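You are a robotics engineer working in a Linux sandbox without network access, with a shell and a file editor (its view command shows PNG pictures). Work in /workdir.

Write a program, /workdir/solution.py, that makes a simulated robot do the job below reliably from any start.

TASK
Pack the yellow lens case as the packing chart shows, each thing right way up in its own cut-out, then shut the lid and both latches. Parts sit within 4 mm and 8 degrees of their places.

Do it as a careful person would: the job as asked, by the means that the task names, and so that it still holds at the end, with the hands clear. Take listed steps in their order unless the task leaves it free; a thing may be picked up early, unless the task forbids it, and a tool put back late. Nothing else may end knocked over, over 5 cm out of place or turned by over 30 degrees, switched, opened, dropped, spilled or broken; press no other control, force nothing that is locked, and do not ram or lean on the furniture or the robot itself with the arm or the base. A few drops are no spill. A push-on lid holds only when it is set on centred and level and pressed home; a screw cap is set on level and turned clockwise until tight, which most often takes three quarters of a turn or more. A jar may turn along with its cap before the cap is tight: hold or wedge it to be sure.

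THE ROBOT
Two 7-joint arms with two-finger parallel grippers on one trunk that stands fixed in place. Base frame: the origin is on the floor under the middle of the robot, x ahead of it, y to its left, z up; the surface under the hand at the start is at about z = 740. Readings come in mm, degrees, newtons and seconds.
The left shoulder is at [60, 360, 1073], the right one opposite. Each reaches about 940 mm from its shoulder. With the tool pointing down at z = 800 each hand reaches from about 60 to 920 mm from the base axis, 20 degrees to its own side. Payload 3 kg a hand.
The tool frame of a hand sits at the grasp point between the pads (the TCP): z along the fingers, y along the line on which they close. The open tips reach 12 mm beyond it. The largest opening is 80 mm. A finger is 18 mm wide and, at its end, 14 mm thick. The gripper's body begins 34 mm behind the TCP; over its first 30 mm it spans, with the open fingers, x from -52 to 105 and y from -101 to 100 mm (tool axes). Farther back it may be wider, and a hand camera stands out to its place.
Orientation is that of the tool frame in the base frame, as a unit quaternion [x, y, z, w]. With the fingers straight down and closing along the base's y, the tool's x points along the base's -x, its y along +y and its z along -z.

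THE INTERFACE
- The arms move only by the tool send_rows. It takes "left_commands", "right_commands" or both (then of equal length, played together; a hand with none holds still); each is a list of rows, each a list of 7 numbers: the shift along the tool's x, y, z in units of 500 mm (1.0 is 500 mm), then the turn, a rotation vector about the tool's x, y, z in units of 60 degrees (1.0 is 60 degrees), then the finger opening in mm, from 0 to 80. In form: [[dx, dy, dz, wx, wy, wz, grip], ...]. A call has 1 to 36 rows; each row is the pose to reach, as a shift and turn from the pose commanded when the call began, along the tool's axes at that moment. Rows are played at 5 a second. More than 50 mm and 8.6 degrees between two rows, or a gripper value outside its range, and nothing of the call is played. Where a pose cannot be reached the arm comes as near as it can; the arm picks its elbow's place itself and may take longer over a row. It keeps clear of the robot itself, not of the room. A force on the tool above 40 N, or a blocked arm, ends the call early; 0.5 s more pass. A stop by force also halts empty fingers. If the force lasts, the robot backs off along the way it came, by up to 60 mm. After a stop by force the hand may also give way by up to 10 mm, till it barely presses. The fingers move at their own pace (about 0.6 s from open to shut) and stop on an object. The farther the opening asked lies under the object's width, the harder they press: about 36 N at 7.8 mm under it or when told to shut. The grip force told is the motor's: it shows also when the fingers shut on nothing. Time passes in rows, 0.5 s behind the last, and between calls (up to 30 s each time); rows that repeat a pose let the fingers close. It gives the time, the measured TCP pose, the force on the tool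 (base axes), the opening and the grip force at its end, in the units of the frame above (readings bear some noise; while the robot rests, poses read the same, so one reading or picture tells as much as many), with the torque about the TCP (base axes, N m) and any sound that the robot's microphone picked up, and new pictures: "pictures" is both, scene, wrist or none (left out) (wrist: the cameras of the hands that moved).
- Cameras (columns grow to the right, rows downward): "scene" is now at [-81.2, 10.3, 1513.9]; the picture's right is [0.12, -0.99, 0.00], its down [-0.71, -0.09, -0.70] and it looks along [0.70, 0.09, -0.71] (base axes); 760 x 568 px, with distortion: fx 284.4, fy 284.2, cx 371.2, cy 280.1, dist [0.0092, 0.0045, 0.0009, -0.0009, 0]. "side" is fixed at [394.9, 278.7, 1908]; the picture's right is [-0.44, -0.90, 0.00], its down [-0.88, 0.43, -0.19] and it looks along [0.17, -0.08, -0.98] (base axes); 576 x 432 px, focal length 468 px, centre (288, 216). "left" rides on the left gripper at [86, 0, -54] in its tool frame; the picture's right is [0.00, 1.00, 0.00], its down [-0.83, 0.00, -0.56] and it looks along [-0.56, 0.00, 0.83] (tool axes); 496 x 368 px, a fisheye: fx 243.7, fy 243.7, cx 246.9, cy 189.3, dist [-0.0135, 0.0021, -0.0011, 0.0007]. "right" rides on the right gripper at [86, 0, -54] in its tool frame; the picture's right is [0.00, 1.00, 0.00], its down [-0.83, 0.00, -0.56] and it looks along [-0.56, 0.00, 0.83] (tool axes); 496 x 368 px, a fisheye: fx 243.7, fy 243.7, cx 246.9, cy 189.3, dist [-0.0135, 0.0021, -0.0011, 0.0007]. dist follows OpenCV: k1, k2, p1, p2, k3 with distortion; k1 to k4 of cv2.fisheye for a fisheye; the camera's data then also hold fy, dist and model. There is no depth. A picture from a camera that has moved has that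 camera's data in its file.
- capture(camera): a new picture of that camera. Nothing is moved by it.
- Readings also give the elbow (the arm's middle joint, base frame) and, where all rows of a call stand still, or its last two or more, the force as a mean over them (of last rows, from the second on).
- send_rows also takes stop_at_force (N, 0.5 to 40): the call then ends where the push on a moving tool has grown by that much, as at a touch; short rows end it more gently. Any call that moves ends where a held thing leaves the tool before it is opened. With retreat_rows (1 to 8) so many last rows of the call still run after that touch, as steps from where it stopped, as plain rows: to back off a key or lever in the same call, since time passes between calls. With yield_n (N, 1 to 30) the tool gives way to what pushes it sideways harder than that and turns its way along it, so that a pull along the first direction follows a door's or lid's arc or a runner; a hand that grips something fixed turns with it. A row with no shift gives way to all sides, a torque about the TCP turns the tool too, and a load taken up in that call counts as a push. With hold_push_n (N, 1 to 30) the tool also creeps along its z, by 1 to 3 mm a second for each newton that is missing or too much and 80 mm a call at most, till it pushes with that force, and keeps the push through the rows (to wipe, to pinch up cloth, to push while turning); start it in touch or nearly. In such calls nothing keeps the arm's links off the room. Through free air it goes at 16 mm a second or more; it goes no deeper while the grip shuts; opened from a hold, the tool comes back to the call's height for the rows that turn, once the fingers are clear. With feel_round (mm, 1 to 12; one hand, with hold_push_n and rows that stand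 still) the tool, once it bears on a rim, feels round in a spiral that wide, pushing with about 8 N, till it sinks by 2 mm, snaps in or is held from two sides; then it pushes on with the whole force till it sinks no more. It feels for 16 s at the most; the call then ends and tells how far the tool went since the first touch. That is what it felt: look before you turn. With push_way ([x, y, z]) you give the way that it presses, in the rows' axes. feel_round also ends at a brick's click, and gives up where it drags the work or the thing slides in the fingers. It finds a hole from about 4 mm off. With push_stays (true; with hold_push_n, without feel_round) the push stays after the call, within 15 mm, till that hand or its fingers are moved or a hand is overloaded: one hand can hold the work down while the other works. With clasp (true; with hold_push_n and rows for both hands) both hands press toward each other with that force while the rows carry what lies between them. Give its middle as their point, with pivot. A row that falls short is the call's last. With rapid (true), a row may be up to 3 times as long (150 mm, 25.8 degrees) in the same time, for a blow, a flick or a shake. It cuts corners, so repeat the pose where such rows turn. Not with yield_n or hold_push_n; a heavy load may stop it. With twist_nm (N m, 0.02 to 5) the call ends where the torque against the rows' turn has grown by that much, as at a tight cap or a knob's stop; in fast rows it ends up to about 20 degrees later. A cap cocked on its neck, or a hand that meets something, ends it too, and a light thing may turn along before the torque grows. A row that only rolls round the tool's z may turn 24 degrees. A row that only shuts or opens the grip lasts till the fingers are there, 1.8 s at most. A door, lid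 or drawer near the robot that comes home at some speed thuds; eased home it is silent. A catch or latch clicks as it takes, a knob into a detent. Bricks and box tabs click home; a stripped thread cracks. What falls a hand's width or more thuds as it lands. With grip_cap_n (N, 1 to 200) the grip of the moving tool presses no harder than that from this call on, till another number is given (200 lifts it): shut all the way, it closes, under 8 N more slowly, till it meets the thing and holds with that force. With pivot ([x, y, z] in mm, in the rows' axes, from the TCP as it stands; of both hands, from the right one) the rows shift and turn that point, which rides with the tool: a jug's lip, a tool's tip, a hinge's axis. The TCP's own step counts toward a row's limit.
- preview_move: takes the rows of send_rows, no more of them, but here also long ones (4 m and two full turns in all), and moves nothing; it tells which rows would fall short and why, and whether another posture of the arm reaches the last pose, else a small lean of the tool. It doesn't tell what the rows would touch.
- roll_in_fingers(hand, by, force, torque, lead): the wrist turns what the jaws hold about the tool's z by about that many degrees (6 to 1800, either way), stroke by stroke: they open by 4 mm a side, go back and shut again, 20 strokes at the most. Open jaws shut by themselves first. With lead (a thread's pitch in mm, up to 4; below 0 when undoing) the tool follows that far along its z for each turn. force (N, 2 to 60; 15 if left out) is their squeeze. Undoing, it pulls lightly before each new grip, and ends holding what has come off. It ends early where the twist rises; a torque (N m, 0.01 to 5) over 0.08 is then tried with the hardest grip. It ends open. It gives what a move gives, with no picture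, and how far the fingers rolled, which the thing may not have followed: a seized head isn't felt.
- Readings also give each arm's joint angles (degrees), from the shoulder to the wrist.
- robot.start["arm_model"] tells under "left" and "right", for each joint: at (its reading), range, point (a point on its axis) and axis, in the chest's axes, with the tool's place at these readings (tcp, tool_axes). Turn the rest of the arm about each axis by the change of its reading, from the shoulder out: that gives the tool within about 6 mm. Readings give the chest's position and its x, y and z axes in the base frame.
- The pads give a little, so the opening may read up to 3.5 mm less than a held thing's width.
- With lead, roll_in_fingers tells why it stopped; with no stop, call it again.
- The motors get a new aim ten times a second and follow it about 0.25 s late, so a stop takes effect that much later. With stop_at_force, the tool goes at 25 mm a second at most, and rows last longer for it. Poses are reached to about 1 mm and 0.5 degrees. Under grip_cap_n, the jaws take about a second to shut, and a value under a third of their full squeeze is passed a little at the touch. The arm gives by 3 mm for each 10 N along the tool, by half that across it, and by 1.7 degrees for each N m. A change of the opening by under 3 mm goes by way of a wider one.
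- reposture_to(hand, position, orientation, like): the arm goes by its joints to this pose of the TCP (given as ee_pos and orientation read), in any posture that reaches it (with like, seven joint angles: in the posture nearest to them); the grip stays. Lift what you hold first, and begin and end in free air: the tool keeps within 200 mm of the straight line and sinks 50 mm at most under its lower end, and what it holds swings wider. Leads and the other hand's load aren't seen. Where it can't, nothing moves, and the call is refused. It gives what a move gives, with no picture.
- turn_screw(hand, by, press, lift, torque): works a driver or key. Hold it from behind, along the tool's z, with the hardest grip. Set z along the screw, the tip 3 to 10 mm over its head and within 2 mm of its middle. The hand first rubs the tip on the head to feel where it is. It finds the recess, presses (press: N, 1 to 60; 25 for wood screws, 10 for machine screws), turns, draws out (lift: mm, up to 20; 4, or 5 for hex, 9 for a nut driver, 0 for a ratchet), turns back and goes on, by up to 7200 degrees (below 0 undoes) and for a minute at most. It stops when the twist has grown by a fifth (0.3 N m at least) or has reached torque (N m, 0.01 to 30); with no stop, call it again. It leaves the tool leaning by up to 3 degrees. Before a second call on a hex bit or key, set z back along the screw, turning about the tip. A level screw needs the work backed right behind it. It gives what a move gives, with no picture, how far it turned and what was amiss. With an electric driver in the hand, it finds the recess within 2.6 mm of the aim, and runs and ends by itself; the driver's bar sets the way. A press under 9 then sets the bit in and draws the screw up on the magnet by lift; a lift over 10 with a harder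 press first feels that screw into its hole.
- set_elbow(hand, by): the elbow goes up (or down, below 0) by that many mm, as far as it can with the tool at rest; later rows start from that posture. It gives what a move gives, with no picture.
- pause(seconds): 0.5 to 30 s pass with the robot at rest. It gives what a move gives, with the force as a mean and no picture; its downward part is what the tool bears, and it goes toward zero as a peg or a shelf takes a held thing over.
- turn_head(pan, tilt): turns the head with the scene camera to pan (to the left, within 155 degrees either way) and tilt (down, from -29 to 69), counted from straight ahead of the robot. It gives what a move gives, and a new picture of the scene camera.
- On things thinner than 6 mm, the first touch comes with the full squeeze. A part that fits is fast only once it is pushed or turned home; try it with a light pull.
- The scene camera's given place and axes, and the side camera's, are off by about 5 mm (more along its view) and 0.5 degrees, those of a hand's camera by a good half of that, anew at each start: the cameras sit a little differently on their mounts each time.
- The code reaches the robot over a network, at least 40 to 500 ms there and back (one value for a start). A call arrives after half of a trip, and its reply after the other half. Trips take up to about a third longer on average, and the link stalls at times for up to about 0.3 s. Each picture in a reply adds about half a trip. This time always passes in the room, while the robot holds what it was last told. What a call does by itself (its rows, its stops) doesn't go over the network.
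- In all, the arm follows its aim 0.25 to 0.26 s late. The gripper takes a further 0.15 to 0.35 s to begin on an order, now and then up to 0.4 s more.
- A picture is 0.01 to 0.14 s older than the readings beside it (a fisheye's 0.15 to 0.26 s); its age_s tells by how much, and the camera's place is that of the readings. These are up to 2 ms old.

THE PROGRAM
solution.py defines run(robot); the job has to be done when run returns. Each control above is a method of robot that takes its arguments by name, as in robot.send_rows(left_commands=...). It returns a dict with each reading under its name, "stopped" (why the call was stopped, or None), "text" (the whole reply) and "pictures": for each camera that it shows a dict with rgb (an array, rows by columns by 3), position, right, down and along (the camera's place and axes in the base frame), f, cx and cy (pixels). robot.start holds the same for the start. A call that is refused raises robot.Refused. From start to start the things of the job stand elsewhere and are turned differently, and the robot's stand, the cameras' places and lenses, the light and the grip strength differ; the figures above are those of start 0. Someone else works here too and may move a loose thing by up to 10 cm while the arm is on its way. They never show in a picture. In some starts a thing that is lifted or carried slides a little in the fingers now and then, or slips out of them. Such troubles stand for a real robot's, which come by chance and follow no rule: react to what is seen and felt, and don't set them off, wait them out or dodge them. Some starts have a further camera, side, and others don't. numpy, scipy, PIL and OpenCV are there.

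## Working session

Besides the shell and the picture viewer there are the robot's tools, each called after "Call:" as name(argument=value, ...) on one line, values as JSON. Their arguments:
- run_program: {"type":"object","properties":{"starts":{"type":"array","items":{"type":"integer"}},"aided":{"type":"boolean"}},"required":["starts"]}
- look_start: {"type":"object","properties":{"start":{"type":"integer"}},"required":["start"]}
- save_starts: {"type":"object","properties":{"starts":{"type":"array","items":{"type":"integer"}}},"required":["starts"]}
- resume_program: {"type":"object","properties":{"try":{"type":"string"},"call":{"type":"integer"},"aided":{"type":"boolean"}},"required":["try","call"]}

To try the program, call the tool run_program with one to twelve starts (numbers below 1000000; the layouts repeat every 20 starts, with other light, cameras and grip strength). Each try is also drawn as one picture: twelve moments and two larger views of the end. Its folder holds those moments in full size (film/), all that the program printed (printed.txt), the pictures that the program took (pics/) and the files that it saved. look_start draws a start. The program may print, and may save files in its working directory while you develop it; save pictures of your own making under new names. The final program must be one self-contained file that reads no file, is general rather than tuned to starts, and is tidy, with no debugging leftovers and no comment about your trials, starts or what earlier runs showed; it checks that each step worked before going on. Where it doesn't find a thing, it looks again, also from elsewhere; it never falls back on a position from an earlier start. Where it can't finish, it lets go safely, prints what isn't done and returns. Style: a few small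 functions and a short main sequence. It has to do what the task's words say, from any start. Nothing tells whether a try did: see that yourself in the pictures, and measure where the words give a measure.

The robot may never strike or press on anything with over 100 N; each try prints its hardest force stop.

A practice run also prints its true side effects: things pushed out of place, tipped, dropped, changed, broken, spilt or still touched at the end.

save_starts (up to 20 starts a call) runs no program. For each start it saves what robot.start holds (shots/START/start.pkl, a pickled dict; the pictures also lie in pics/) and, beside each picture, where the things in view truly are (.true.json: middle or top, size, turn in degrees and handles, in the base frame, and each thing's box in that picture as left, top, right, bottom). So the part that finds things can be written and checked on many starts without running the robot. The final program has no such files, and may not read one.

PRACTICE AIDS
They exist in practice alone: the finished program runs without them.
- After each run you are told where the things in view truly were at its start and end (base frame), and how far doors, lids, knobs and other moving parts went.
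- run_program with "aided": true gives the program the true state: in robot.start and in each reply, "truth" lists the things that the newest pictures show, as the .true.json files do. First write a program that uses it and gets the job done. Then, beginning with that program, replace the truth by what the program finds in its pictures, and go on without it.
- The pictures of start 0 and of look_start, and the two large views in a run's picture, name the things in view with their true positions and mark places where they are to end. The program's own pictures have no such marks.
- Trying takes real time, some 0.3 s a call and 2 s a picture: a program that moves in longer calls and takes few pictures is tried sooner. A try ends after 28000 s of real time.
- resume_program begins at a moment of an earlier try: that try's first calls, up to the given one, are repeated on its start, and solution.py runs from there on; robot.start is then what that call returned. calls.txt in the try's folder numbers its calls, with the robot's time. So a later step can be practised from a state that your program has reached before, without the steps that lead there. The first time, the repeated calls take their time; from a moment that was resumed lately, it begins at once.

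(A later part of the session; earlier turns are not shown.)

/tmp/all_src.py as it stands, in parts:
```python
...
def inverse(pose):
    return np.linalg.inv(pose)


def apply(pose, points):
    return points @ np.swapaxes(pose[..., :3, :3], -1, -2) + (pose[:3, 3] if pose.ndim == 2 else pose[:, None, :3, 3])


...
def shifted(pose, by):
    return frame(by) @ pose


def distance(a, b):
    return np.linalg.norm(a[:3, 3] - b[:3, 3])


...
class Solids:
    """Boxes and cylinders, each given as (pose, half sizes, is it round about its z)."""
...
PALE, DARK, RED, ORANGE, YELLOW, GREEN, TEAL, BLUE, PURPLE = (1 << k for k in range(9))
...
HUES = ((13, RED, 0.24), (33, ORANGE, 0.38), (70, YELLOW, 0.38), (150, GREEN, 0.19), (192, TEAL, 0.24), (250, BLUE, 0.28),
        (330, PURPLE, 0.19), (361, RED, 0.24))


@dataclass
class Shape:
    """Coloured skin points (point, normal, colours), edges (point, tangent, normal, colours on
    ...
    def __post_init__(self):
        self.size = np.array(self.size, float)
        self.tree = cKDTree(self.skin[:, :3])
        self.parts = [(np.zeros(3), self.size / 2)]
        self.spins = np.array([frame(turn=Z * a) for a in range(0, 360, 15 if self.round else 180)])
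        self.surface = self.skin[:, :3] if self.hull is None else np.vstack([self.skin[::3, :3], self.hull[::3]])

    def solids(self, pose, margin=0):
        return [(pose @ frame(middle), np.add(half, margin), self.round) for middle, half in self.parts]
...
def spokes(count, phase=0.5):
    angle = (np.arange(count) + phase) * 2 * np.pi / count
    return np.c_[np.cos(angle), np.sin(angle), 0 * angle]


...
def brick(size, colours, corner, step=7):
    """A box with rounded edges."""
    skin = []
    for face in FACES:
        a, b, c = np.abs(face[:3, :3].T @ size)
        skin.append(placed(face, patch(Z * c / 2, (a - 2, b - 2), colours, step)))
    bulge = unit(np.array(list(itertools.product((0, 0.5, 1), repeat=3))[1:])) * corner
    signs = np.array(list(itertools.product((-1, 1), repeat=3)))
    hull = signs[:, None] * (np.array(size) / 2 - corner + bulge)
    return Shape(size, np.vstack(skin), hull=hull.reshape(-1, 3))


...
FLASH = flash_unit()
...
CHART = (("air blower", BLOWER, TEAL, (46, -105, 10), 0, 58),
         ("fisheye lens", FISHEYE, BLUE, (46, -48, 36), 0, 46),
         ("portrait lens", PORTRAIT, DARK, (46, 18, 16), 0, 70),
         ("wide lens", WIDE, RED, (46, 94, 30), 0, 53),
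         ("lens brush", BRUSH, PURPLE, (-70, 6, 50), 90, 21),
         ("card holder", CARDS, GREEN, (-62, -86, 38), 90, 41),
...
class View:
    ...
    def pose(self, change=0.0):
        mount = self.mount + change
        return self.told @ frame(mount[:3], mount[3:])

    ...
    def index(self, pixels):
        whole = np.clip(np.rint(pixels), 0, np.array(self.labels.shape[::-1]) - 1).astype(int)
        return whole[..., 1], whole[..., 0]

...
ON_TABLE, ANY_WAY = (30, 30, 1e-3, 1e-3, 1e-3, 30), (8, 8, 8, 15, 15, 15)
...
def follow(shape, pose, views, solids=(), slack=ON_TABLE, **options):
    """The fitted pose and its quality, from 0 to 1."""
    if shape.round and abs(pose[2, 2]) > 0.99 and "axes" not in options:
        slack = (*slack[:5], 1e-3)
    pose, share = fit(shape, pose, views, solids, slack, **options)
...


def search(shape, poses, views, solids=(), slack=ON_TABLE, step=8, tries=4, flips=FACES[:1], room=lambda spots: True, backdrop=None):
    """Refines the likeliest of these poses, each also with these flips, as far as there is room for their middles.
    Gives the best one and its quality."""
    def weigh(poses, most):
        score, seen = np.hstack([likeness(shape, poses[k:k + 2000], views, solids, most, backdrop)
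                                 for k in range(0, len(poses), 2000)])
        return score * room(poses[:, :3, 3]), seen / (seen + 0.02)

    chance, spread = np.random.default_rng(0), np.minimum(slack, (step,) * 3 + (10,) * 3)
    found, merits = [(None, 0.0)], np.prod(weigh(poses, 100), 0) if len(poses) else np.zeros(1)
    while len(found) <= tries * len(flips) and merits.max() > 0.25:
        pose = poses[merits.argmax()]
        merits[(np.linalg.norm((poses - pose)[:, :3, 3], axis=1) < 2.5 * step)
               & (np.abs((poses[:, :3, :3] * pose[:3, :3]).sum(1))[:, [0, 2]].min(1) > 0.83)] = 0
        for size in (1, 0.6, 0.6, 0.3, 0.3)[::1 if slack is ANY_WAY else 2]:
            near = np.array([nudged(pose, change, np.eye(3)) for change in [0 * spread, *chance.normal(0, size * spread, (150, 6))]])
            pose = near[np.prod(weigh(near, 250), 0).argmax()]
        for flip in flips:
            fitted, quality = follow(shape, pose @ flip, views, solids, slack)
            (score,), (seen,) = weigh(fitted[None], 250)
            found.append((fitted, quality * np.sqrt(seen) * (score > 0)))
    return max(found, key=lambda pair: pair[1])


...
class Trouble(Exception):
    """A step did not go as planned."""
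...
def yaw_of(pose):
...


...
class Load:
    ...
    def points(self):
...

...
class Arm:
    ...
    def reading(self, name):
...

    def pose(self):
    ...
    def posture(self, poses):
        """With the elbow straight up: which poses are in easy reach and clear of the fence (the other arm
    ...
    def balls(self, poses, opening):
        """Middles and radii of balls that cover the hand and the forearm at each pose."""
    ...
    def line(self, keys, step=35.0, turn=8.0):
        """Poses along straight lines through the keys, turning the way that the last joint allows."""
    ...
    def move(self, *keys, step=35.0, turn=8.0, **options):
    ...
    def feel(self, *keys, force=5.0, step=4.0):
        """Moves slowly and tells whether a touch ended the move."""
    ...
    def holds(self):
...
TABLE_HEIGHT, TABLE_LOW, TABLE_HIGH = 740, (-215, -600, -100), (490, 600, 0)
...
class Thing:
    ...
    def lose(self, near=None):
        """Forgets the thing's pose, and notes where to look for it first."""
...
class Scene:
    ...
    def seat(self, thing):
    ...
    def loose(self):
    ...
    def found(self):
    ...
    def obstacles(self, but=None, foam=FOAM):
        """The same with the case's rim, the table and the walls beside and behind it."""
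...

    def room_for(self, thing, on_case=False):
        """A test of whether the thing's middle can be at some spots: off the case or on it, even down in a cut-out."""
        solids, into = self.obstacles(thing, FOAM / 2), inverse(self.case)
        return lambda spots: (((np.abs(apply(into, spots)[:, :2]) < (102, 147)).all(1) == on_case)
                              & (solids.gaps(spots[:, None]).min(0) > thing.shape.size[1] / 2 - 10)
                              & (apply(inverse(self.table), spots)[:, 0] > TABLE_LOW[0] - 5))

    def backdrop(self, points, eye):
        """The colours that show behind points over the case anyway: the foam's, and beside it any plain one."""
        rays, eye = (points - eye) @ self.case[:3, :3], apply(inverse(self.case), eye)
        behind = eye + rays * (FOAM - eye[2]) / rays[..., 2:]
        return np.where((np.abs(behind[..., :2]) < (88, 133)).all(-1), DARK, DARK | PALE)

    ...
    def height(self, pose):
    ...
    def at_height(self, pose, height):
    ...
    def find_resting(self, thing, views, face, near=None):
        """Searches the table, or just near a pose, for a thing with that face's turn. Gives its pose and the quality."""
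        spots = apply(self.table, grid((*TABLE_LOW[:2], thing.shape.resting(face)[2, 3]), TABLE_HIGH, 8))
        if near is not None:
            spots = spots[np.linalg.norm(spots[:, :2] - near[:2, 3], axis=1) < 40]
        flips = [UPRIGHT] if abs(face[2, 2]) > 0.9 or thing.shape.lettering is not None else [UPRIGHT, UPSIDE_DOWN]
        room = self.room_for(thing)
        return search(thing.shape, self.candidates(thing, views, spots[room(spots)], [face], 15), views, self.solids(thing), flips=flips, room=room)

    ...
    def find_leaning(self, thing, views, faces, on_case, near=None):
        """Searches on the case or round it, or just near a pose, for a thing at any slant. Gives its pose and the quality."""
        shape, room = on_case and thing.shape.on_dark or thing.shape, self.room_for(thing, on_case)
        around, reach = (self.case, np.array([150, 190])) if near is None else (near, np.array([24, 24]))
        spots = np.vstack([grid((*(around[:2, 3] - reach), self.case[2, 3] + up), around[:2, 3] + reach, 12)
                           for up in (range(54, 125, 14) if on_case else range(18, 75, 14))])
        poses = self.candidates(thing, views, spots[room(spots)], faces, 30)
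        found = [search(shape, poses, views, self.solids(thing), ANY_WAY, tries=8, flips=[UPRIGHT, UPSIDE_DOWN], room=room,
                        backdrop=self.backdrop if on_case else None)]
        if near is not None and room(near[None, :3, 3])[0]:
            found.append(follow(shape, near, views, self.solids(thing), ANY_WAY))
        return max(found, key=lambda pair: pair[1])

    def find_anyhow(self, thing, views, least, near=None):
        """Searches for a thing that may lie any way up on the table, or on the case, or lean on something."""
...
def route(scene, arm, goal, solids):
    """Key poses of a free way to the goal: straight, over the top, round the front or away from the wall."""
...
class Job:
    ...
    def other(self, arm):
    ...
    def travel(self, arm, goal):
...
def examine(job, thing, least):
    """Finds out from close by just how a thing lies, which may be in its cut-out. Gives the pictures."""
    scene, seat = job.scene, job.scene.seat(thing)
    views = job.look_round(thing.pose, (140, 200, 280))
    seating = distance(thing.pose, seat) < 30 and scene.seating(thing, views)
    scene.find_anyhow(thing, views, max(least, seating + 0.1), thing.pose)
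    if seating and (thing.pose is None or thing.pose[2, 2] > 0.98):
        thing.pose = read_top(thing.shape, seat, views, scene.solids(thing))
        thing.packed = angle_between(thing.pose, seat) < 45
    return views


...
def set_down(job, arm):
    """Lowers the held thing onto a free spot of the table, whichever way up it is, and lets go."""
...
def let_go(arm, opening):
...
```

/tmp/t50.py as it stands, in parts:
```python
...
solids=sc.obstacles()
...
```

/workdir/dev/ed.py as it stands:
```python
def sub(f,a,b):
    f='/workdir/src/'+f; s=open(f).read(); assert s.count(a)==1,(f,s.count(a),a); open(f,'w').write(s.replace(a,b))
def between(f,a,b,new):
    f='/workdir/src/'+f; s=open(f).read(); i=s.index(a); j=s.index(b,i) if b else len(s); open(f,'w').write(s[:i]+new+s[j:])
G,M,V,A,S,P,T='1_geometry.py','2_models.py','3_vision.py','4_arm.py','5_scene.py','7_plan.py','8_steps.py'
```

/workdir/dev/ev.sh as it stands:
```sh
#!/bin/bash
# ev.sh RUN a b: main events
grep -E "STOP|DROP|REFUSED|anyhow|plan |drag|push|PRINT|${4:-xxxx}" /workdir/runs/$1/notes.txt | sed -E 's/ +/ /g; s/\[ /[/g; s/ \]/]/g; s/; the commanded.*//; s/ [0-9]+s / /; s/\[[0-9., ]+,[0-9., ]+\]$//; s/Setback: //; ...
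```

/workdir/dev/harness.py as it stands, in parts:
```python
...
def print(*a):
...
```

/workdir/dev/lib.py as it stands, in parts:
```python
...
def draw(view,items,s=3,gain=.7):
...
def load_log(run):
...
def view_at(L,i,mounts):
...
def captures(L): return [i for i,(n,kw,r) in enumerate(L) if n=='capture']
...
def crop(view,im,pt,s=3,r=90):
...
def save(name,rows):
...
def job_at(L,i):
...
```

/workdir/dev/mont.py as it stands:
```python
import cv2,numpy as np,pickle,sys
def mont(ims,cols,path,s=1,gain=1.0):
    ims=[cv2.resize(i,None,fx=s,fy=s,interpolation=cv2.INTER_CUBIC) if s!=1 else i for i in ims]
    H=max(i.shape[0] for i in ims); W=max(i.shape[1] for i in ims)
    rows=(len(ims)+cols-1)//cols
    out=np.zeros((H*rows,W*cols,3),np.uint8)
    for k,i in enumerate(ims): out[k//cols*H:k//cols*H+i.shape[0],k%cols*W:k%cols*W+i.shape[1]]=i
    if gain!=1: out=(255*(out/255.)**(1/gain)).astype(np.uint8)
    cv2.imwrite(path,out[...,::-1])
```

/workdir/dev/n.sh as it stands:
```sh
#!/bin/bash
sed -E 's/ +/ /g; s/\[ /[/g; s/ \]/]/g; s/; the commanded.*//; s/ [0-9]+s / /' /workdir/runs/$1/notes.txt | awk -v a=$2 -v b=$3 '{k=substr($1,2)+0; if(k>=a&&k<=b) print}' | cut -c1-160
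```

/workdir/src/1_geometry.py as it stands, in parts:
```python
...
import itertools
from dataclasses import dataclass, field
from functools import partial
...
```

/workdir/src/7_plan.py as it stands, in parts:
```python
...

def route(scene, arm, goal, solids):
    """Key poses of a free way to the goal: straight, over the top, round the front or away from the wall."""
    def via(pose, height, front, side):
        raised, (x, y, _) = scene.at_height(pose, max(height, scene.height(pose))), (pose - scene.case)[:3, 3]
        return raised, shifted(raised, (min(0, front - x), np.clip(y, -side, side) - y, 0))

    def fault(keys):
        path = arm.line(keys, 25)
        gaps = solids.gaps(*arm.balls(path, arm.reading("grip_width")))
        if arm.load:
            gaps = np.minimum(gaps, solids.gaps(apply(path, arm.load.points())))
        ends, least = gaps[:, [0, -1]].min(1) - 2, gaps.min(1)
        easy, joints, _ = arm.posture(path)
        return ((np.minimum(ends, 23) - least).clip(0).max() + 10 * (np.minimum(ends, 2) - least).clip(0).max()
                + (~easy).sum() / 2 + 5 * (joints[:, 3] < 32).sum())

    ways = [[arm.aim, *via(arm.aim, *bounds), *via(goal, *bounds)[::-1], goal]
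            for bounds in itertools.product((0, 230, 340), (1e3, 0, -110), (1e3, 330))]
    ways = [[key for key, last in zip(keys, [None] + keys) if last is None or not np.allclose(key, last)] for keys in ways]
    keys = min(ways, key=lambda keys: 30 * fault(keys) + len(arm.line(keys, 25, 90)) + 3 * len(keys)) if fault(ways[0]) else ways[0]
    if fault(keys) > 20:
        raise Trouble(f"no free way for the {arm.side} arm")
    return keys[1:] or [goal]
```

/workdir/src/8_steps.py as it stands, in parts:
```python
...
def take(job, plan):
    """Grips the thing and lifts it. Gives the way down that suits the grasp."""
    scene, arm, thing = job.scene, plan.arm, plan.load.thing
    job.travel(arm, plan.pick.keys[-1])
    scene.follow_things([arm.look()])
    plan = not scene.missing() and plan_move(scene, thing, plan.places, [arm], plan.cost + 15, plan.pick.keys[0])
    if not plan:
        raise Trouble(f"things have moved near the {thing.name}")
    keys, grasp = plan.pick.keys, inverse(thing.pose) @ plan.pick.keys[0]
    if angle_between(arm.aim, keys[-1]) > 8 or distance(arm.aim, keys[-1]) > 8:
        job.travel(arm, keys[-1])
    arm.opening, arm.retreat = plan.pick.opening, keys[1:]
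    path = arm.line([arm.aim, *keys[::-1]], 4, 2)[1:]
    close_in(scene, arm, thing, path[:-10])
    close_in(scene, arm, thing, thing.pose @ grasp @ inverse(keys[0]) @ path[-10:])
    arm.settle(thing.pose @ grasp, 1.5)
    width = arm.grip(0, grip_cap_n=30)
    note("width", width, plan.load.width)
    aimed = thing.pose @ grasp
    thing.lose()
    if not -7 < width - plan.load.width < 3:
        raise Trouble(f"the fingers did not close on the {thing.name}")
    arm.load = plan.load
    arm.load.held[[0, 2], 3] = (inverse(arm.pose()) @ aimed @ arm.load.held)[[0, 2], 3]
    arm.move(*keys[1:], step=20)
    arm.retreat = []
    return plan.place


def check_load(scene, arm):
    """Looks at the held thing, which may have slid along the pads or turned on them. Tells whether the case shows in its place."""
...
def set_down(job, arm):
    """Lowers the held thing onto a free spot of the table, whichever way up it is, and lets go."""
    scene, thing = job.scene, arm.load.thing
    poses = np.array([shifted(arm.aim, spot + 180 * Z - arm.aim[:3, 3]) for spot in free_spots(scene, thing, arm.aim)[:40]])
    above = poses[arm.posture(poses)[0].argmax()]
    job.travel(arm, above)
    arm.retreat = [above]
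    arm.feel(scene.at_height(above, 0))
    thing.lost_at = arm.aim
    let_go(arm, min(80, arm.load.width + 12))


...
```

```bash
cd /workdir; cat > /tmp/e1.py <<'E'
exec(open('/workdir/dev/ed.py').read())
between(P,'def route(scene','\n\n\n',None) if 0 else None
s=open(P).read()
i=s.index('def route(scene')
s=s[:i]+'''def route(scene, arm, goal, solids):
    """Key poses of a free way to the goal: straight, over the top, round the front or away from the wall,
    and if need be with a step aside at both ends."""
    def via(pose, height, front=1e3, side=1e3):
        raised, (x, y, _) = scene.at_height(pose, max(height, scene.height(pose))), (pose - scene.case)[:3, 3]
        return raised, shifted(raised, (min(0, front - x), np.clip(y, -side, side) - y, 0))

    def fault(keys):
        path = arm.line(keys, 25)
        gaps = solids.gaps(*arm.balls(path, arm.reading("grip_width")))
        if arm.load:
            gaps = np.minimum(gaps, solids.gaps(apply(path, arm.load.points())))
        ends, least = gaps[:, [0, -1]].min(1) - 2, gaps.min(1)
        easy, joints, _ = arm.posture(path)
        return ((np.minimum(ends, 23) - least).clip(0).max() + 10 * (np.minimum(ends, 2) - least).clip(0).max()
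                + (~easy).sum() / 2 + 5 * (joints[:, 3] < 32).sum())

    def aside(pose):
        return min((shifted(pose, 60 * way) for way in spokes(8, 0)), key=lambda step: fault([pose, step, via(step, 340)[0]]))

    def ways(start, end):
        for bounds in itertools.product((0, 230, 340), (1e3, 0, -110), (1e3, 330)):
            keys = [arm.aim, start, *via(start, *bounds), *via(end, *bounds)[::-1], end, goal]
            yield [key for key, last in zip(keys, [None] + keys) if last is None or not np.allclose(key, last)]

    def cost(keys):
        return 30 * fault(keys) + len(arm.line(keys, 25, 90)) + 3 * len(keys)

    keys = [arm.aim, goal]
    if fault(keys):
        keys = min(ways(arm.aim, goal), key=cost)
    if fault(keys) > 10:
        keys = min([keys, *ways(aside(arm.aim), goal), *ways(arm.aim, aside(goal)), *ways(aside(arm.aim), aside(goal))], key=cost)
    if fault(keys) > 20:
        raise Trouble(f"no free way for the {arm.side} arm")
    return keys[1:] or [goal]


'''
open(P,'w').write(s)
E
cp -r src /tmp/src_019; python3 /tmp/e1.py; cat >> /tmp/t50.py <<'E'
t=time.time(); ks=route(sc,arm,goal,solids); print(time.time()-t)
for k in ks: print((k-sc.case)[:3,3],yaw_of(k))
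E
python3 /tmp/t50.py | tail -8; bash dev/ev.sh 019_start86 0 2000 | tail -60
```

```text
(0, 0, 1000.0) 46.31245738558713 3 253.1245738558713 6.0 50 39 [  7.89  19.95   0.    26.7  -42.41  46.6  -61.1 ] [ 49.8   73.26   0.   122.32  69.46 126.25  66.74]
(0, -110, 1000.0) 26.324708317663355 2 237.38494776209222 0.5 0 48 [  7.89   6.25   0.    53.2  -42.41  42.57 -61.1 ] [ 56.62  60.19   0.   142.04  78.16 105.66  66.74]
(230, 1000.0, 1000.0) 31.961888067568793 3 253.5395117989401 12.0 120 34 [  7.31  49.22   0.    26.7  -42.41  60.98 -66.81] [ 47.77  70.53   0.    66.39  52.97 130.18  70.93]
(230, 0, 1000.0) 25.859773931420538 2 232.73560389966406 6.5 55 45 [  7.55  12.79   0.    26.7  -42.41  49.51 -64.7 ] [ 50.15  68.62   0.   123.    63.81 131.17  70.93]
(230, -110, 1000.0) 26.518097851337362 2 239.3188430988323 0.5 0 54 [  7.55  -2.76   0.    51.66 -42.41  45.14 -64.7 ] [ 57.03  60.19   0.   143.17  69.81 112.47  70.93]
(340, 1000.0, 1000.0) 12.088732883636112 3 38.752332778183245 14.0 120 42 [  6.44  44.24   0.    26.7  -43.03  60.98 -74.67] [ 48.7   62.71   0.    66.38  52.97 137.39  79.53]
(340, 0, 1000.0) 6.461446819272457 2 38.752332778183245 9.0 65 53 [  6.81   3.21   0.    26.7  -43.03  56.71 -74.67] [ 50.91  60.66   0.   120.06  55.25 139.27  79.53]
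(340, -110, 1000.0) 6.461446819272457 2 38.752332778183245 2.0 0 62 [  6.81 -14.7    0.    34.66 -43.03  52.92 -74.67] [ 57.83  60.19   0.   140.37  57.53 127.36  79.53]
#41 plan air blower c10 right w42 pick[y26 t0 o64 n2 c1] place[y29 t0 o48 n2 c9] 0 
#62 plan fisheye lens c10 left w45 pick[y170 t-9 o67 n2 c4] place[y-15 t-9 o51 n2 c4] 0 
#78 DROP fisheye lens [-15 33.7 159.8]
#99 anyhow fisheye lens 0.86 [-9 59.1 86.5] [0. 0. 1.] 
#107 anyhow fisheye lens 0.87 [-9 59.4 86.2] [0. 0. 1.] 
#107 plan fisheye lens c6 left w45 pick[y-45 t0 o67 n2 c1] place[y-15 t0 o51 n2 c3] 0 
#123 plan portrait lens c6 left w50 pick[y-29 t0 o72 n2 c1] place[y0 t0 o56 n2 c5] 0 
#142 plan wide lens c4 right w56 pick[y34 t0 o78 n2 c0] place[y14 t0 o62 n2 c3] 0 
#150 PRINT the wide lens is not where it was.
#168 anyhow wide lens 0.79 [12 -307. 30.] [0. 0. 1.] 
#177 anyhow wide lens 0.84 [12 -307.1 30.] [-0. -0. 1.] 
#177 plan wide lens c6 right w56 pick[y16 t0 o78 n2 c1] place[y14 t0 o62 n2 c3] 0 
#197 plan card holder c7 right w14 pick[y52 t0 o36 n2 c4] place[y89 t0 o20 n2 c3] 0 
#216 plan filter wallet c3 left w18 pick[y-43 t0 o40 n2 c1] place[y-90 t0 o24 n2 c2] 0 
#239 plan lens brush c12 left w16 pick[y-56 t0 o38 n2 c4] place[y-90 t0 o22 n2 c8] 0 
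#251 DROP lens brush [-50 75.4 167.4]
#275 anyhow lens brush 0.90 [-24 99.3 70.9] [1. 0.3 0.1] 
#283 anyhow lens brush 0.85 [-24 99.2 71.] [1. 0.3 0.] 
#283 plan lens brush c24 left w22 pick[y-74 t-42 o44 n2 c10] place[y0 t45 o28 n2 c1] 10 0.00
#308 plan lens brush c25 left w16 pick[y-88 t-45 o38 n2 c8] place[y89 t45 o22 n2 c12] 0 
#334 plan battery c4 left w20 pick[y25 t0 o42 n2 c1] place[y0 t0 o26 n2 c3] 0 
#359 plan battery c4 right w20 pick[y-8 t0 o42 n2 c1] place[y0 t0 o26 n2 c3] 0 
#384 plan flash unit c3 right w34 pick[y18 t0 o56 n2 c1] place[y89 t0 o40 n2 c2] 0 
#395 DROP flash unit [-39 -34.6 188.]
#416 anyhow flash unit 0.45 [19 -10.3 60.7] [0.4 0.4 0.8] 
#430 anyhow flash unit 0.45 [19 -10. 59.6] [0.4 0.5 0.8] [0.0, 0.0, 0.0, 0.0, 0.45, -0.05]
#447 anyhow flash unit 0.78 [-33 -62.4 98.4] [-0. -1. 0.] 
#460 anyhow flash unit 0.86 [-33 -63.1 98.6] [-0. -1. 0.] 
#460 plan flash unit c41 right w56 pick[y98 t-11 o78 n2 c21] place[y0 t75 o62 n2 c4] 8 1.00
#467 PRINT the fingers did not close on the flash unit.
#487 anyhow flash unit 0.56 [8. 6 61.7] [0.6 0.2 0.8] 
#500 anyhow flash unit 0.56 [18 1.4 57.7] [0.5 0.2 0.8] [0.0, 0.0, 0.0, 0.0, 0.56, -0.05]
#500 PRINT no way to take: flash unit.
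#517 anyhow flash unit 0.35 [19 39.8 56.1] [0.6 -0.3 0.7] 
#533 anyhow flash unit 0.78 [-33 -63.1 98.1] [-0. -1. -0.] 
#543 anyhow flash unit 0.79 [-33 -63. 98.7] [-0. -1. 0.] 
#543 plan flash unit c38 right w56 pick[y98 t-10 o78 n2 c20] place[y0 t75 o62 n2 c2] 8 1.00
#549 PRINT the fingers did not close on the flash unit.
#569 anyhow flash unit 0.57 [18 -14.1 67.2] [0.4 0.5 0.8] 
#583 anyhow flash unit 0.51 [20 -13.1 66.4] [0.3 0.6 0.7] [0.0, 0.0, 0.0, 0.0, 0.51, -0.05]
#599 anyhow flash unit 0.56 [-25 -63.2 93.1] [-0. -1. 0.] 
#612 anyhow flash unit 0.77 [-20. -63 94.8] [-0. -1. 0.] 
#612 plan flash unit c46 right w34 pick[y88 t1 o44 n2 c29] place[y-45 t89 o40 n2 c6] 8 1.00
#619 PRINT the flash unit is not where it was.
#640 anyhow flash unit 0.45 [23 -18.7 59.9] [0.3 0.6 0.8] 
#652 anyhow flash unit 0.44 [14 3.2 56.3] [0.6 0.2 0.8] [0.0, 0.0, 0.0, 0.0, 0.44, -0.05]
#669 anyhow flash unit 0.40 [488 583.7 17.] [-0.6 0.8 0.] 
#669 PRINT ^^^^^^^^^^^^^^^^^^^^^^^Traceback (most recent call last):
  File "/tmp/e1.py", line 3, in <module>
    s=open(P).read()
      ~~~~^^^
FileNotFoundError: [Errno 2] No such file or directory: '7_plan.py'
Traceback (most recent call last):
  File "/tmp/t50.py", line 22, in <module>
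    t=time.time(); ks=route(sc,arm,goal,solids); print(time.time()-t)
                      ~~~~~^^^^^^^^^^^^^^^^^^^^
  File "/tmp/all_src.py", line 1155, in route
    raise Trouble(f"no free way for the {arm.side} arm")
Trouble: no free way for the right arm
```

```bash
cd /workdir; cat dev/ed.py; sed -i "s#s=open(P).read()#P_='/workdir/src/'+P; s=open(P_).read()#; s#open(P,'w')#open(P_,'w')#" /tmp/e1.py; python3 /tmp/e1.py; python3 /tmp/t50.py | tail -7; cat /tmp/t44.py; bash dev/n.sh 019_start86 430 470
```

```text
def sub(f,a,b):
    f='/workdir/src/'+f; s=open(f).read(); assert s.count(a)==1,(f,s.count(a),a); open(f,'w').write(s.replace(a,b))
def between(f,a,b,new):
    f='/workdir/src/'+f; s=open(f).read(); i=s.index(a); j=s.index(b,i) if b else len(s); open(f,'w').write(s[:i]+new+s[j:])
G,M,V,A,S,P,T='1_geometry.py','2_models.py','3_vision.py','4_arm.py','5_scene.py','7_plan.py','8_steps.py'
1.5128540992736816
[ 214.96 -200.67  166.33] -88.92540831373506
[ 214.96 -200.67  230.  ] -88.92540831373506
[-110.   -200.67  230.  ] -88.92540831373506
[-110.     94.05  230.  ] 119.39185137791709
[ 46.69  94.05 230.  ] 119.39185137791709
[ 46.69  94.05 165.42] 119.39185137791709
exec(open('/workdir/dev/lib.py').read())
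def loc(run,a,b,k):
    L=load_log(run); job=job_at(L,b-1); sc=job.scene; m={x.side:x.mount for x in job.arms}
    vs=[view_at(L,i,m) for i in captures(L) if a<i<=b]
    sc.things[k].pose=None
    sc.follow_things(vs)
    for th in sc.missing():
        sc.find_anyhow(th,vs,.35)
        T=[t for j in range(b,b-18,-1) for t in L[j][2].get('truth') or [] if th.name in t['name']]
        print('   truth',T and (np.array(T[0]['centre'])-sc.case[:3,3],T[0].get('tilt')),len(vs))
    return sc,vs
if __name__=='__main__':
  for a in sys.argv[1:]:
    r,a,b,k=a.split(','); loc(r.replace(':','_start'),int(a),int(b),int(k))
#430 anyhow flash unit 0.45 [19.8 -10. 59.6] [0.4 0.5 0.8] [0.0, 0.0, 0.0, 0.0, 0.45, -0.05]
#447 seated flash unit 0.08 [-0.4 2.8 -2.5] [-0.1 1. 0.2]
#447 anyhow flash unit 0.78 [-33.7 -62.4 98.4] [-0. -1. 0.] [0.22, 0.31, 0.26, 0.16, 0.78]
#460 anyhow flash unit 0.86 [-33.8 -63.1 98.6] [-0. -1. 0.] [0.0, 0.0, 0.0, 0.0, 0.86]
#460 plan flash unit c41 right w56 pick[y98 t-11 o78 n2 c21] place[y0 t75 o62 n2 c4] 8 1.00
#462 follow flash unit 0.90 0.29 0.61 [-1.6 1.5 -0.]
#464 near flash unit 0.65 [-0.2 0.5 -0.] False 0.27
#466 near flash unit 0.75 [0.5 -0.6 -0.] False 0.30
#467 width 67.70 56.00
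#467 PRINT Setback: the fingers did not close on the flash unit.
```

```bash
cd /workdir; cat > /tmp/t51.py <<'E'
exec(open('/workdir/dev/lib.py').read())
L=load_log('019_start86'); job=job_at(L,461); sc=job.scene; m={x.side:x.mount for x in job.arms}
th=sc.things[9]; print(th.pose[:3,:3],(th.pose-sc.case)[:3,3])
for j in (416,460,466,487,543,612,640):
    T=[t for t in L[j][2].get('truth') or [] if 'flash' in t['name']]
    if T: print(j,{k:v for k,v in T[0].items() if k!='box'},np.array(T[0]['centre'])-sc.case[:3,3])
vs=[view_at(L,i,m) for i in captures(L) if 447<i<=466]
save('/tmp/o.png',[[crop(v,draw(v,[(FLASH,th.pose)],2),th.pose[:3,3],2,150) for v in vs[:3]],[crop(v,draw(v,[(FLASH,th.pose)],2),th.pose[:3,3],2,150) for v in vs[3:7]]])
E
python3 /tmp/t51.py
```

```text
[[-0.79  0.61 -0.01]
 [ 0.   -0.02 -1.  ]
 [-0.61 -0.79  0.01]] [-33.77 -63.08  98.61]
416 {'name': 'flash unit', 'centre': [529.0, -15.0, 838.0], 'size': [56.0, 34.0, 74.0], 'yaw': 0.0, 'tilt': 90, 'foot_top_z': [808.0, 868.0]} [-34.32 -62.98  98.14]
460 {'name': 'flash unit', 'centre': [529.0, -15.0, 838.0], 'size': [56.0, 34.0, 74.0], 'yaw': 0.0, 'tilt': 90, 'foot_top_z': [808.0, 868.0]} [-34.32 -62.98  98.14]
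466 {'name': 'flash unit', 'centre': [529.0, -15.0, 838.0], 'size': [56.0, 34.0, 74.0], 'yaw': 0.0, 'tilt': 90, 'foot_top_z': [808.0, 868.0]} [-34.32 -62.98  98.14]
487 {'name': 'flash unit', 'centre': [530.0, -15.0, 838.0], 'size': [56.0, 34.0, 74.0], 'yaw': 0.0, 'tilt': 90, 'foot_top_z': [808.0, 869.0]} [-33.32 -62.98  98.14]
543 {'name': 'flash unit', 'centre': [530.0, -15.0, 838.0], 'size': [56.0, 34.0, 74.0], 'yaw': 0.0, 'tilt': 90, 'foot_top_z': [808.0, 869.0]} [-33.32 -62.98  98.14]
612 {'name': 'flash unit', 'centre': [529.0, -15.0, 839.0], 'size': [56.0, 34.0, 74.0], 'yaw': 0.0, 'tilt': 90, 'foot_top_z': [808.0, 869.0]} [-34.32 -62.98  99.14]
640 {'name': 'flash unit', 'centre': [529.0, -15.0, 838.0], 'size': [56.0, 34.0, 74.0], 'yaw': 0.0, 'tilt': 90, 'foot_top_z': [808.0, 869.0]} [-34.32 -62.98  98.14]
```

View /tmp/o.png

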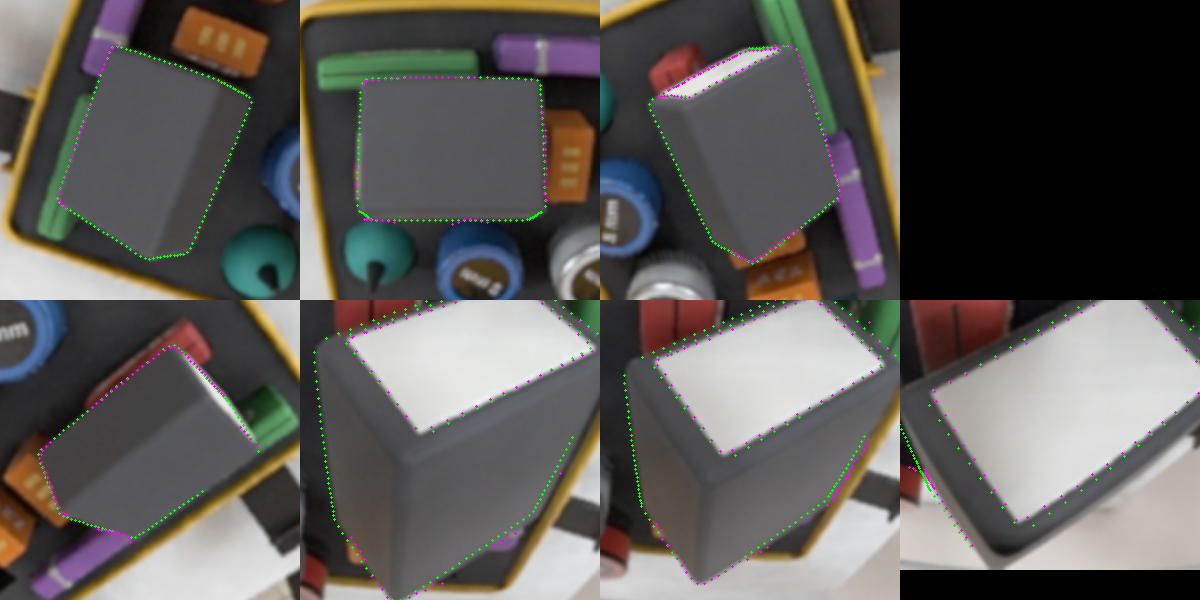

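```bash
cd /workdir; cat > /tmp/e2.py <<'E'
exec(open('/workdir/dev/ed.py').read())
between(S,'    def room_for(','    def backdrop(','''    def room_for(self, thing, on_case=False):
        """A test of whether there is room for each set of a thing's inner points: off the case or on it, even in an empty cut-out."""
        solids, into = self.obstacles(thing), inverse(self.case)
        hollows = Solids([solid for other in self.loose() for solid in other.shape.solids(self.seat(other), 3)])

        def test(points):
            free = (solids.gaps(points[:, :, None]).min(0) > 0) | (hollows.gaps(points[:, :, None]).min(0) < 0)
            return (free.all(1) & ((np.abs(apply(into, points.mean(1))[:, :2]) < (102, 147)).all(1) == on_case)
                    & (apply(inverse(self.table), points.mean(1))[:, 0] > TABLE_LOW[0] - 5))
        return test

''')
sub(S,'spots[room(spots)], [face], 15)','spots[room(spots[:, None])], [face], 15)')
sub(S,'spots[room(spots)], faces, 30)','spots[room(spots[:, None])], faces, 30)')
sub(S,'room(near[None, :3, 3])[0]','room(apply(near[None], shape.core))[0]')
sub(V,'''        return score * room(poses[:, :3, 3]), seen / (seen + 0.02)''','''        likely = score > 0.2
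        score[likely] *= room(apply(poses[likely], shape.core))
        return score * likely, seen / (seen + 0.02)''')
sub(V,'room=lambda spots: True','room=lambda points: True')
sub(V,"as far as there is room for their middles.","as far as there is room for them.")
sub(M,'''        self.surface = self.skin[:, :3] if self.hull is None else np.vstack([self.skin[::3, :3], self.hull[::3]])
''','''        self.surface = self.skin[:, :3] if self.hull is None else np.vstack([self.skin[::3, :3], self.hull[::3]])
        self.core = self.surface[(self.surface @ OUTWARD.T).argmax(0)] * (1 - 18 / self.size.clip(18))
''')
sub(M,'''@dataclass
class Shape:''','''OUTWARD = np.array(list(itertools.product((-1, 1), repeat=3)))


@dataclass
class Shape:''')
sub(M,'''(330, PURPLE, 0.19), (361, RED, 0.24))


OUTWARD''','''(330, PURPLE, 0.19), (361, RED, 0.24))
OUTWARD''')
sub(M,'''    signs = np.array(list(itertools.product((-1, 1), repeat=3)))
    hull = signs[:, None] *''','''    hull = OUTWARD[:, None] *''')
sub(T,'''    seating = distance(thing.pose, seat) < 30 and scene.seating(thing, views)
    scene.find_anyhow(''','''    if not views:
        thing.pose = None
        return []
    seating = distance(thing.pose, seat) < 30 and scene.seating(thing, views)
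    scene.find_anyhow(''')
E
python3 /tmp/e2.py; python3 - <<'E'
exec(open('/workdir/dev/lib.py').read())
for c in CHART: print(c[0],c[1].core[[0,1,7]].round().tolist())
E
time python3 /tmp/t44.py 019:86,395,416,9 019:86,467,487,9 019:86,549,569,9 019:86,619,640,9 | grep -v follow
```

```text
air blower [[-6.0, -7.0, -31.0], [0.0, -0.0, 34.0], [0.0, 0.0, 34.0]]
fisheye lens [[-7.0, -8.0, -16.0], [-9.0, -10.0, 15.0], [9.0, 10.0, 15.0]]
portrait lens [[-9.0, -10.0, -29.0], [-11.0, -12.0, 27.0], [11.0, 12.0, 27.0]]
wide lens [[-10.0, -11.0, -21.0], [-12.0, -14.0, 20.0], [12.0, 14.0, 20.0]]
lens brush [[-38.0, -0.0, -2.0], [-38.0, -0.0, 2.0], [38.0, 0.0, 2.0]]
card holder [[-25.0, -0.0, -13.0], [-25.0, -0.0, 13.0], [25.0, 0.0, 13.0]]
filter wallet [[-19.0, -0.0, -19.0], [-19.0, -0.0, 19.0], [19.0, 0.0, 19.0]]
battery [[-9.0, -1.0, -17.0], [-9.0, -1.0, 17.0], [9.0, 1.0, 17.0]]
battery [[-9.0, -1.0, -17.0], [-9.0, -1.0, 17.0], [9.0, 1.0, 17.0]]
flash unit [[-18.0, -7.0, -27.0], [-18.0, -7.0, 27.0], [18.0, 7.0, 27.0]]
anyhow flash unit 0.34 [-40.68  73.05 114.35] [-0.02  0.45  0.89] [0.3, 0.24, 0.26, 0.2, 0.34, 0.3]
   truth (array([-34.32, -62.98,  98.14]), 90) 7
anyhow flash unit 0.42 [-106.35  103.71   37.  ] [-0.  0.  1.] [0.42, 0.27, 0.25, 0.16, 0.4, 0.38]
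   truth (array([-33.32, -62.98,  98.14]), 90) 7
anyhow flash unit 0.45 [-147.09  -83.96   34.59] [-0.51 -0.01  0.86] [0.42, 0.26, 0.25, 0.2, 0.37, 0.45]
   truth (array([-34.32, -62.98,  99.14]), 90) 7
anyhow flash unit 0.34 [-111.75  103.7    37.  ] [-0.  0.  1.] [0.34, 0.26, 0.26, 0.06, 0.33, 0.31]
   truth (array([-34.32, -62.98,  98.14]), 90) 7
real	3m24.496s
user	5m41.479s
sys	0m1.785s
```

```bash
cd /workdir; cat > /tmp/t52.py <<'E'
exec(open('/workdir/dev/lib.py').read())
L=load_log('019_start86'); job=job_at(L,466); sc=job.scene; arm=job.arms[1]; th=sc.things[9]
pose=arm.aim; so=sc.obstacles(th)
print((pose-sc.case)[:3,3],pose[:3,:3])
for o in (78,72,67,62,56):
    g=so.gaps(*arm.balls(pose[None],o))[:,0]; print(o,g.min(),g.argmin(),Solids(FLASH.solids(th.pose)).gaps(*arm.balls(pose[None],o)).min())
print(np.ptp(apply(inverse(pose)@th.pose,FLASH.surface),axis=0))
print(L[467][2]['right_ft_force'],L[467][2]['right_ee_pos'],L[466][2].get('right_ee_pos'),pose[:3,3])
E
python3 /tmp/t52.py
```

```text
[-36.02 -86.88  99.04] [[ 0.15 -0.99 -0.06]
 [-0.97 -0.15  0.19]
 [-0.19  0.03 -0.98]]
78 5.520444907670277 13 0.5986320412532677
72 3.2018496749065117 13 0.5986320412532677
67 1.3075550076371414 14 0.5986320412532677
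62 -0.2535536231636115 14 0.30405737236833374
56 -1.3284465670102463 14 -1.5861289993722494
[78.9  72.65 72.05]
[2.6, 1.0, -0.5] [528.1, -39.4, 839.2] None [527.3 -38.9 838.9]
```

```bash
cd /workdir; cat > /tmp/e3.py <<'E'
exec(open('/workdir/dev/ed.py').read())
sub(T,'''    aimed = thing.pose @ grasp
    thing.lose()
    if not -7 < width - plan.load.width < 3:
''','''    aimed, span = thing.pose @ grasp, np.ptp(apply(inverse(grasp), thing.shape.surface)[:, 1])
    thing.lose()
    if not plan.load.width - 7 < width < max(span, plan.load.width) + 3:
''')
sub(T,'''    arm.move(*keys[1:], step=20)
    arm.retreat = []
    return plan.place''','''    arm.move(*keys[1:], step=20)
    arm.retreat = []
    if arm.reading("grip_width") > plan.load.width + 3:
        set_down(job, arm)
        raise Trouble(f"the {thing.name} sat askew in the fingers")
    return plan.place''')
sub(T,'''    above = poses[arm.posture(poses)[0].argmax()]
    job.travel(arm, above)
    arm.retreat = [above]
    arm.feel(scene.at_height(above, 0))
    thing.lost_at = arm.aim
    let_go(arm, min(80, arm.load.width + 12))''','''    with suppress(Trouble):
        job.travel(arm, poses[arm.posture(poses)[0].argmax()])
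    arm.retreat = [arm.aim]
    if arm.holds():
        arm.feel(scene.at_height(arm.aim, 0))
    thing.lost_at = arm.aim
    let_go(arm, min(80, arm.reading("grip_width") + 12))''')
sub(G,'from dataclasses','from contextlib import suppress\nfrom dataclasses')
sub(S,'''        if near is not None and room(apply(near[None], shape.core))[0]:
            found.append(follow(shape, near, views, self.solids(thing), ANY_WAY))
''','''        last = thing.lost_at if near is None else near
        if last is not None and room(apply(last[None], shape.core))[0]:
            found.append(follow(shape, last, views, self.solids(thing), ANY_WAY))
''')
E
python3 /tmp/e3.py; bash dev/ev.sh 019_start85 0 2000 | tail -70
```

```text
#146 anyhow fisheye lens 0.68 [65 184.7 25.] [-0. -0. -1.] 
#162 anyhow fisheye lens 0.68 [66 184.4 25.] [-0. 0. -1.] 
#162 plan portrait lens c3 left w50 pick[y-12 t0 o72 n2 c0] place[y0 t0 o56 n2 c2] 0 
#178 DROP portrait lens [49 16.1 201.2]
#201 anyhow portrait lens 0.66 [54 84.8 78.3] [-0.7 0.7 -0.3] 
#219 anyhow portrait lens 0.57 [54 84.5 79.6] [-0.6 0.7 -0.3] [0.0, 0.0, 0.0, 0.57, -0.05]
#219 plan portrait lens c27 left w50 pick[y-48 t-18 o72 n2 c12] place[y0 t0 o56 n2 c3] 8 0.00
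#259 anyhow portrait lens 0.55 [-23 272.1 25.] [-1. 0. -0.] 
#268 anyhow portrait lens 0.62 [-22 271.6 25.] [-1. 0. 0.] 
#268 plan portrait lens c16 left w50 pick[y0 t0 o72 n2 c4] place[y59 t89 o56 n2 c4] 6 1.00
#288 plan portrait lens c5 left w50 pick[y-30 t0 o72 n2 c1] place[y0 t0 o56 n2 c2] 0 
#309 plan wide lens c22 right w56 pick[y-89 t44 o78 n2 c7] place[y149 t44 o62 n2 c5] 0 
#326 STOP row 7 (right hand): the held thing left the tool
#326 PRINT the right arm stopped: row 7 (right hand): the held thing left the tool
#360 anyhow wide lens 0.80 [204 -129.1 30.] [0. -0. 1.] 
#385 anyhow wide lens 0.80 [204 -129. 30.] [0. -0. 1.] 
#385 plan lens brush c18 left w16 pick[y75 t10 o38 n2 c7] place[y-90 t9 o22 n2 c9] 0 
#401 DROP lens brush [-99 114.8 155.7]
#423 anyhow lens brush 0.82 [-168 45.5 8.] [1. -0.2 -0.] 
#431 anyhow lens brush 0.80 [-168 46.6 8.] [1. -0.2 -0.] 
#431 plan card holder c5 right w14 pick[y4 t0 o36 n2 c1] place[y89 t0 o20 n2 c3] 0 
#452 plan filter wallet c5 left w18 pick[y-44 t0 o40 n2 c3] place[y-89 t0 o24 n2 c2] 0 
#475 plan battery c7 right w20 pick[y58 t9 o42 n2 c2] place[y0 t10 o26 n2 c3] 0 
#488 STOP row 7 (right hand): the held thing left the tool
#488 PRINT the right arm stopped: row 7 (right hand): the held thing left the tool
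#509 anyhow battery 0.82 [-135 -344. 10.] [-0.8 -0.6 0.] 
#519 anyhow battery 0.91 [-135 -343.6 10.] [-0.8 -0.6 0.] 
#519 plan battery c28 right w54 pick[y-50 t44 o64 n2 c10] place[y44 t44 o60 n2 c3] 8 0.00
#530 STOP row 7 (right hand): the held thing left the tool
#530 PRINT the right arm stopped: row 7 (right hand): the held thing left the tool
#552 anyhow battery 0.81 [-134 -346.5 10.] [-0.7 -0.7 0.] 
#562 anyhow battery 0.89 [-134 -346.1 10.] [0.7 0.7 0.] 
#562 plan battery c33 right w54 pick[y-46 t44 o64 n2 c10] place[y44 t44 o60 n2 c3] 8 0.00
#584 plan battery c40 right w38 pick[y-47 t-15 o60 n2 c18] place[y-45 t75 o44 n2 c5] 8 1.00
#605 plan battery c6 right w20 pick[y37 t0 o42 n2 c1] place[y0 t0 o26 n2 c3] 0 
#627 plan flash unit c3 right w34 pick[y30 t0 o56 n2 c1] place[y89 t0 o40 n2 c2] 0 
#646 plan wide lens c31 right w56 pick[y-86 t45 o66 n3 c17] place[y14 t44 o62 n2 c1] 6 1.00
#673 plan wide lens c5 right w56 pick[y29 t0 o78 n2 c0] place[y14 t0 o62 n2 c3] 0 
#703 plan battery c9 left w20 pick[y30 t20 o42 n2 c4] place[y0 t19 o26 n2 c1] 8 1.00
#740 plan battery c7 left w20 pick[y0 t0 o42 n2 c3] place[y0 t0 o26 n2 c4] 0 
#764 drag fisheye lens [-40 91.4 0.]
#788 anyhow fisheye lens 0.70 [61 194.2 25.] [0. -0. -1.] 
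#802 anyhow fisheye lens 0.65 [61 193.4 25.] [0. -0. -1.] 
#802 drag fisheye lens [-69 71.8 0.]
#828 anyhow fisheye lens 0.74 [53 210.2 25.] [0. 0. -1.] 
#840 anyhow fisheye lens 0.72 [53 210.2 25.] [0. 0. -1.] 
#840 drag lens brush [17 -24.6 0.]
#874 anyhow lens brush 0.85 [-152 20.5 8.] [-1. 0.2 0.] 
#882 anyhow lens brush 0.81 [-152 21.6 8.] [-1. 0.2 0.] 
#882 drag lens brush [6 -29.3 0.]
#911 anyhow lens brush 0.81 [-146 -6. 8.] [1. -0.2 0.] 
#920 anyhow lens brush 0.80 [-146 -5.5 8.] [1. -0.2 0.] 
#920 drag fisheye lens [-0. 60. 0.]
#929 STOP row 4 (left hand): the force on the tool passed its limit at 40 N 
#949 anyhow fisheye lens 0.75 [54 212.4 25.] [-0. -0. -1.] 
#961 anyhow fisheye lens 0.77 [55 212.5 25.] [0. -0. -1.] 
#961 drag fisheye lens [-22 55.7 0.]
#985 anyhow fisheye lens 0.76 [49 226.7 25.] [0. -0. -1.] 
#997 anyhow fisheye lens 0.70 [51 226.1 25.] [-0. -0. -1.] 
#997 drag fisheye lens [-42 42.2 0.]
#1020 anyhow fisheye lens 0.79 [29 247.6 25.] [-0. 0. -1.] 
#1030 anyhow fisheye lens 0.82 [30 247.5 25.] [0. 0. -1.] 
#1030 drag lens brush [-6 29.2 0.]
#1062 anyhow lens brush 0.85 [-151 18.2 8.] [-1. 0.2 -0.] 
#1070 anyhow lens brush 0.79 [-151 19.1 8.] [1. -0.2 -0.] 
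#1070 drag lens brush [6 -29.3 0.]
#1105 anyhow lens brush 0.81 [-144 -8.5 8.] [1. -0.2 0.] 
#1114 anyhow lens brush 0.79 [-144. -8 8.] [-1. 0.2 -0.] 
#1114 drag lens brush [-17 24.5 0.]
#1118 PRINT time cap
```

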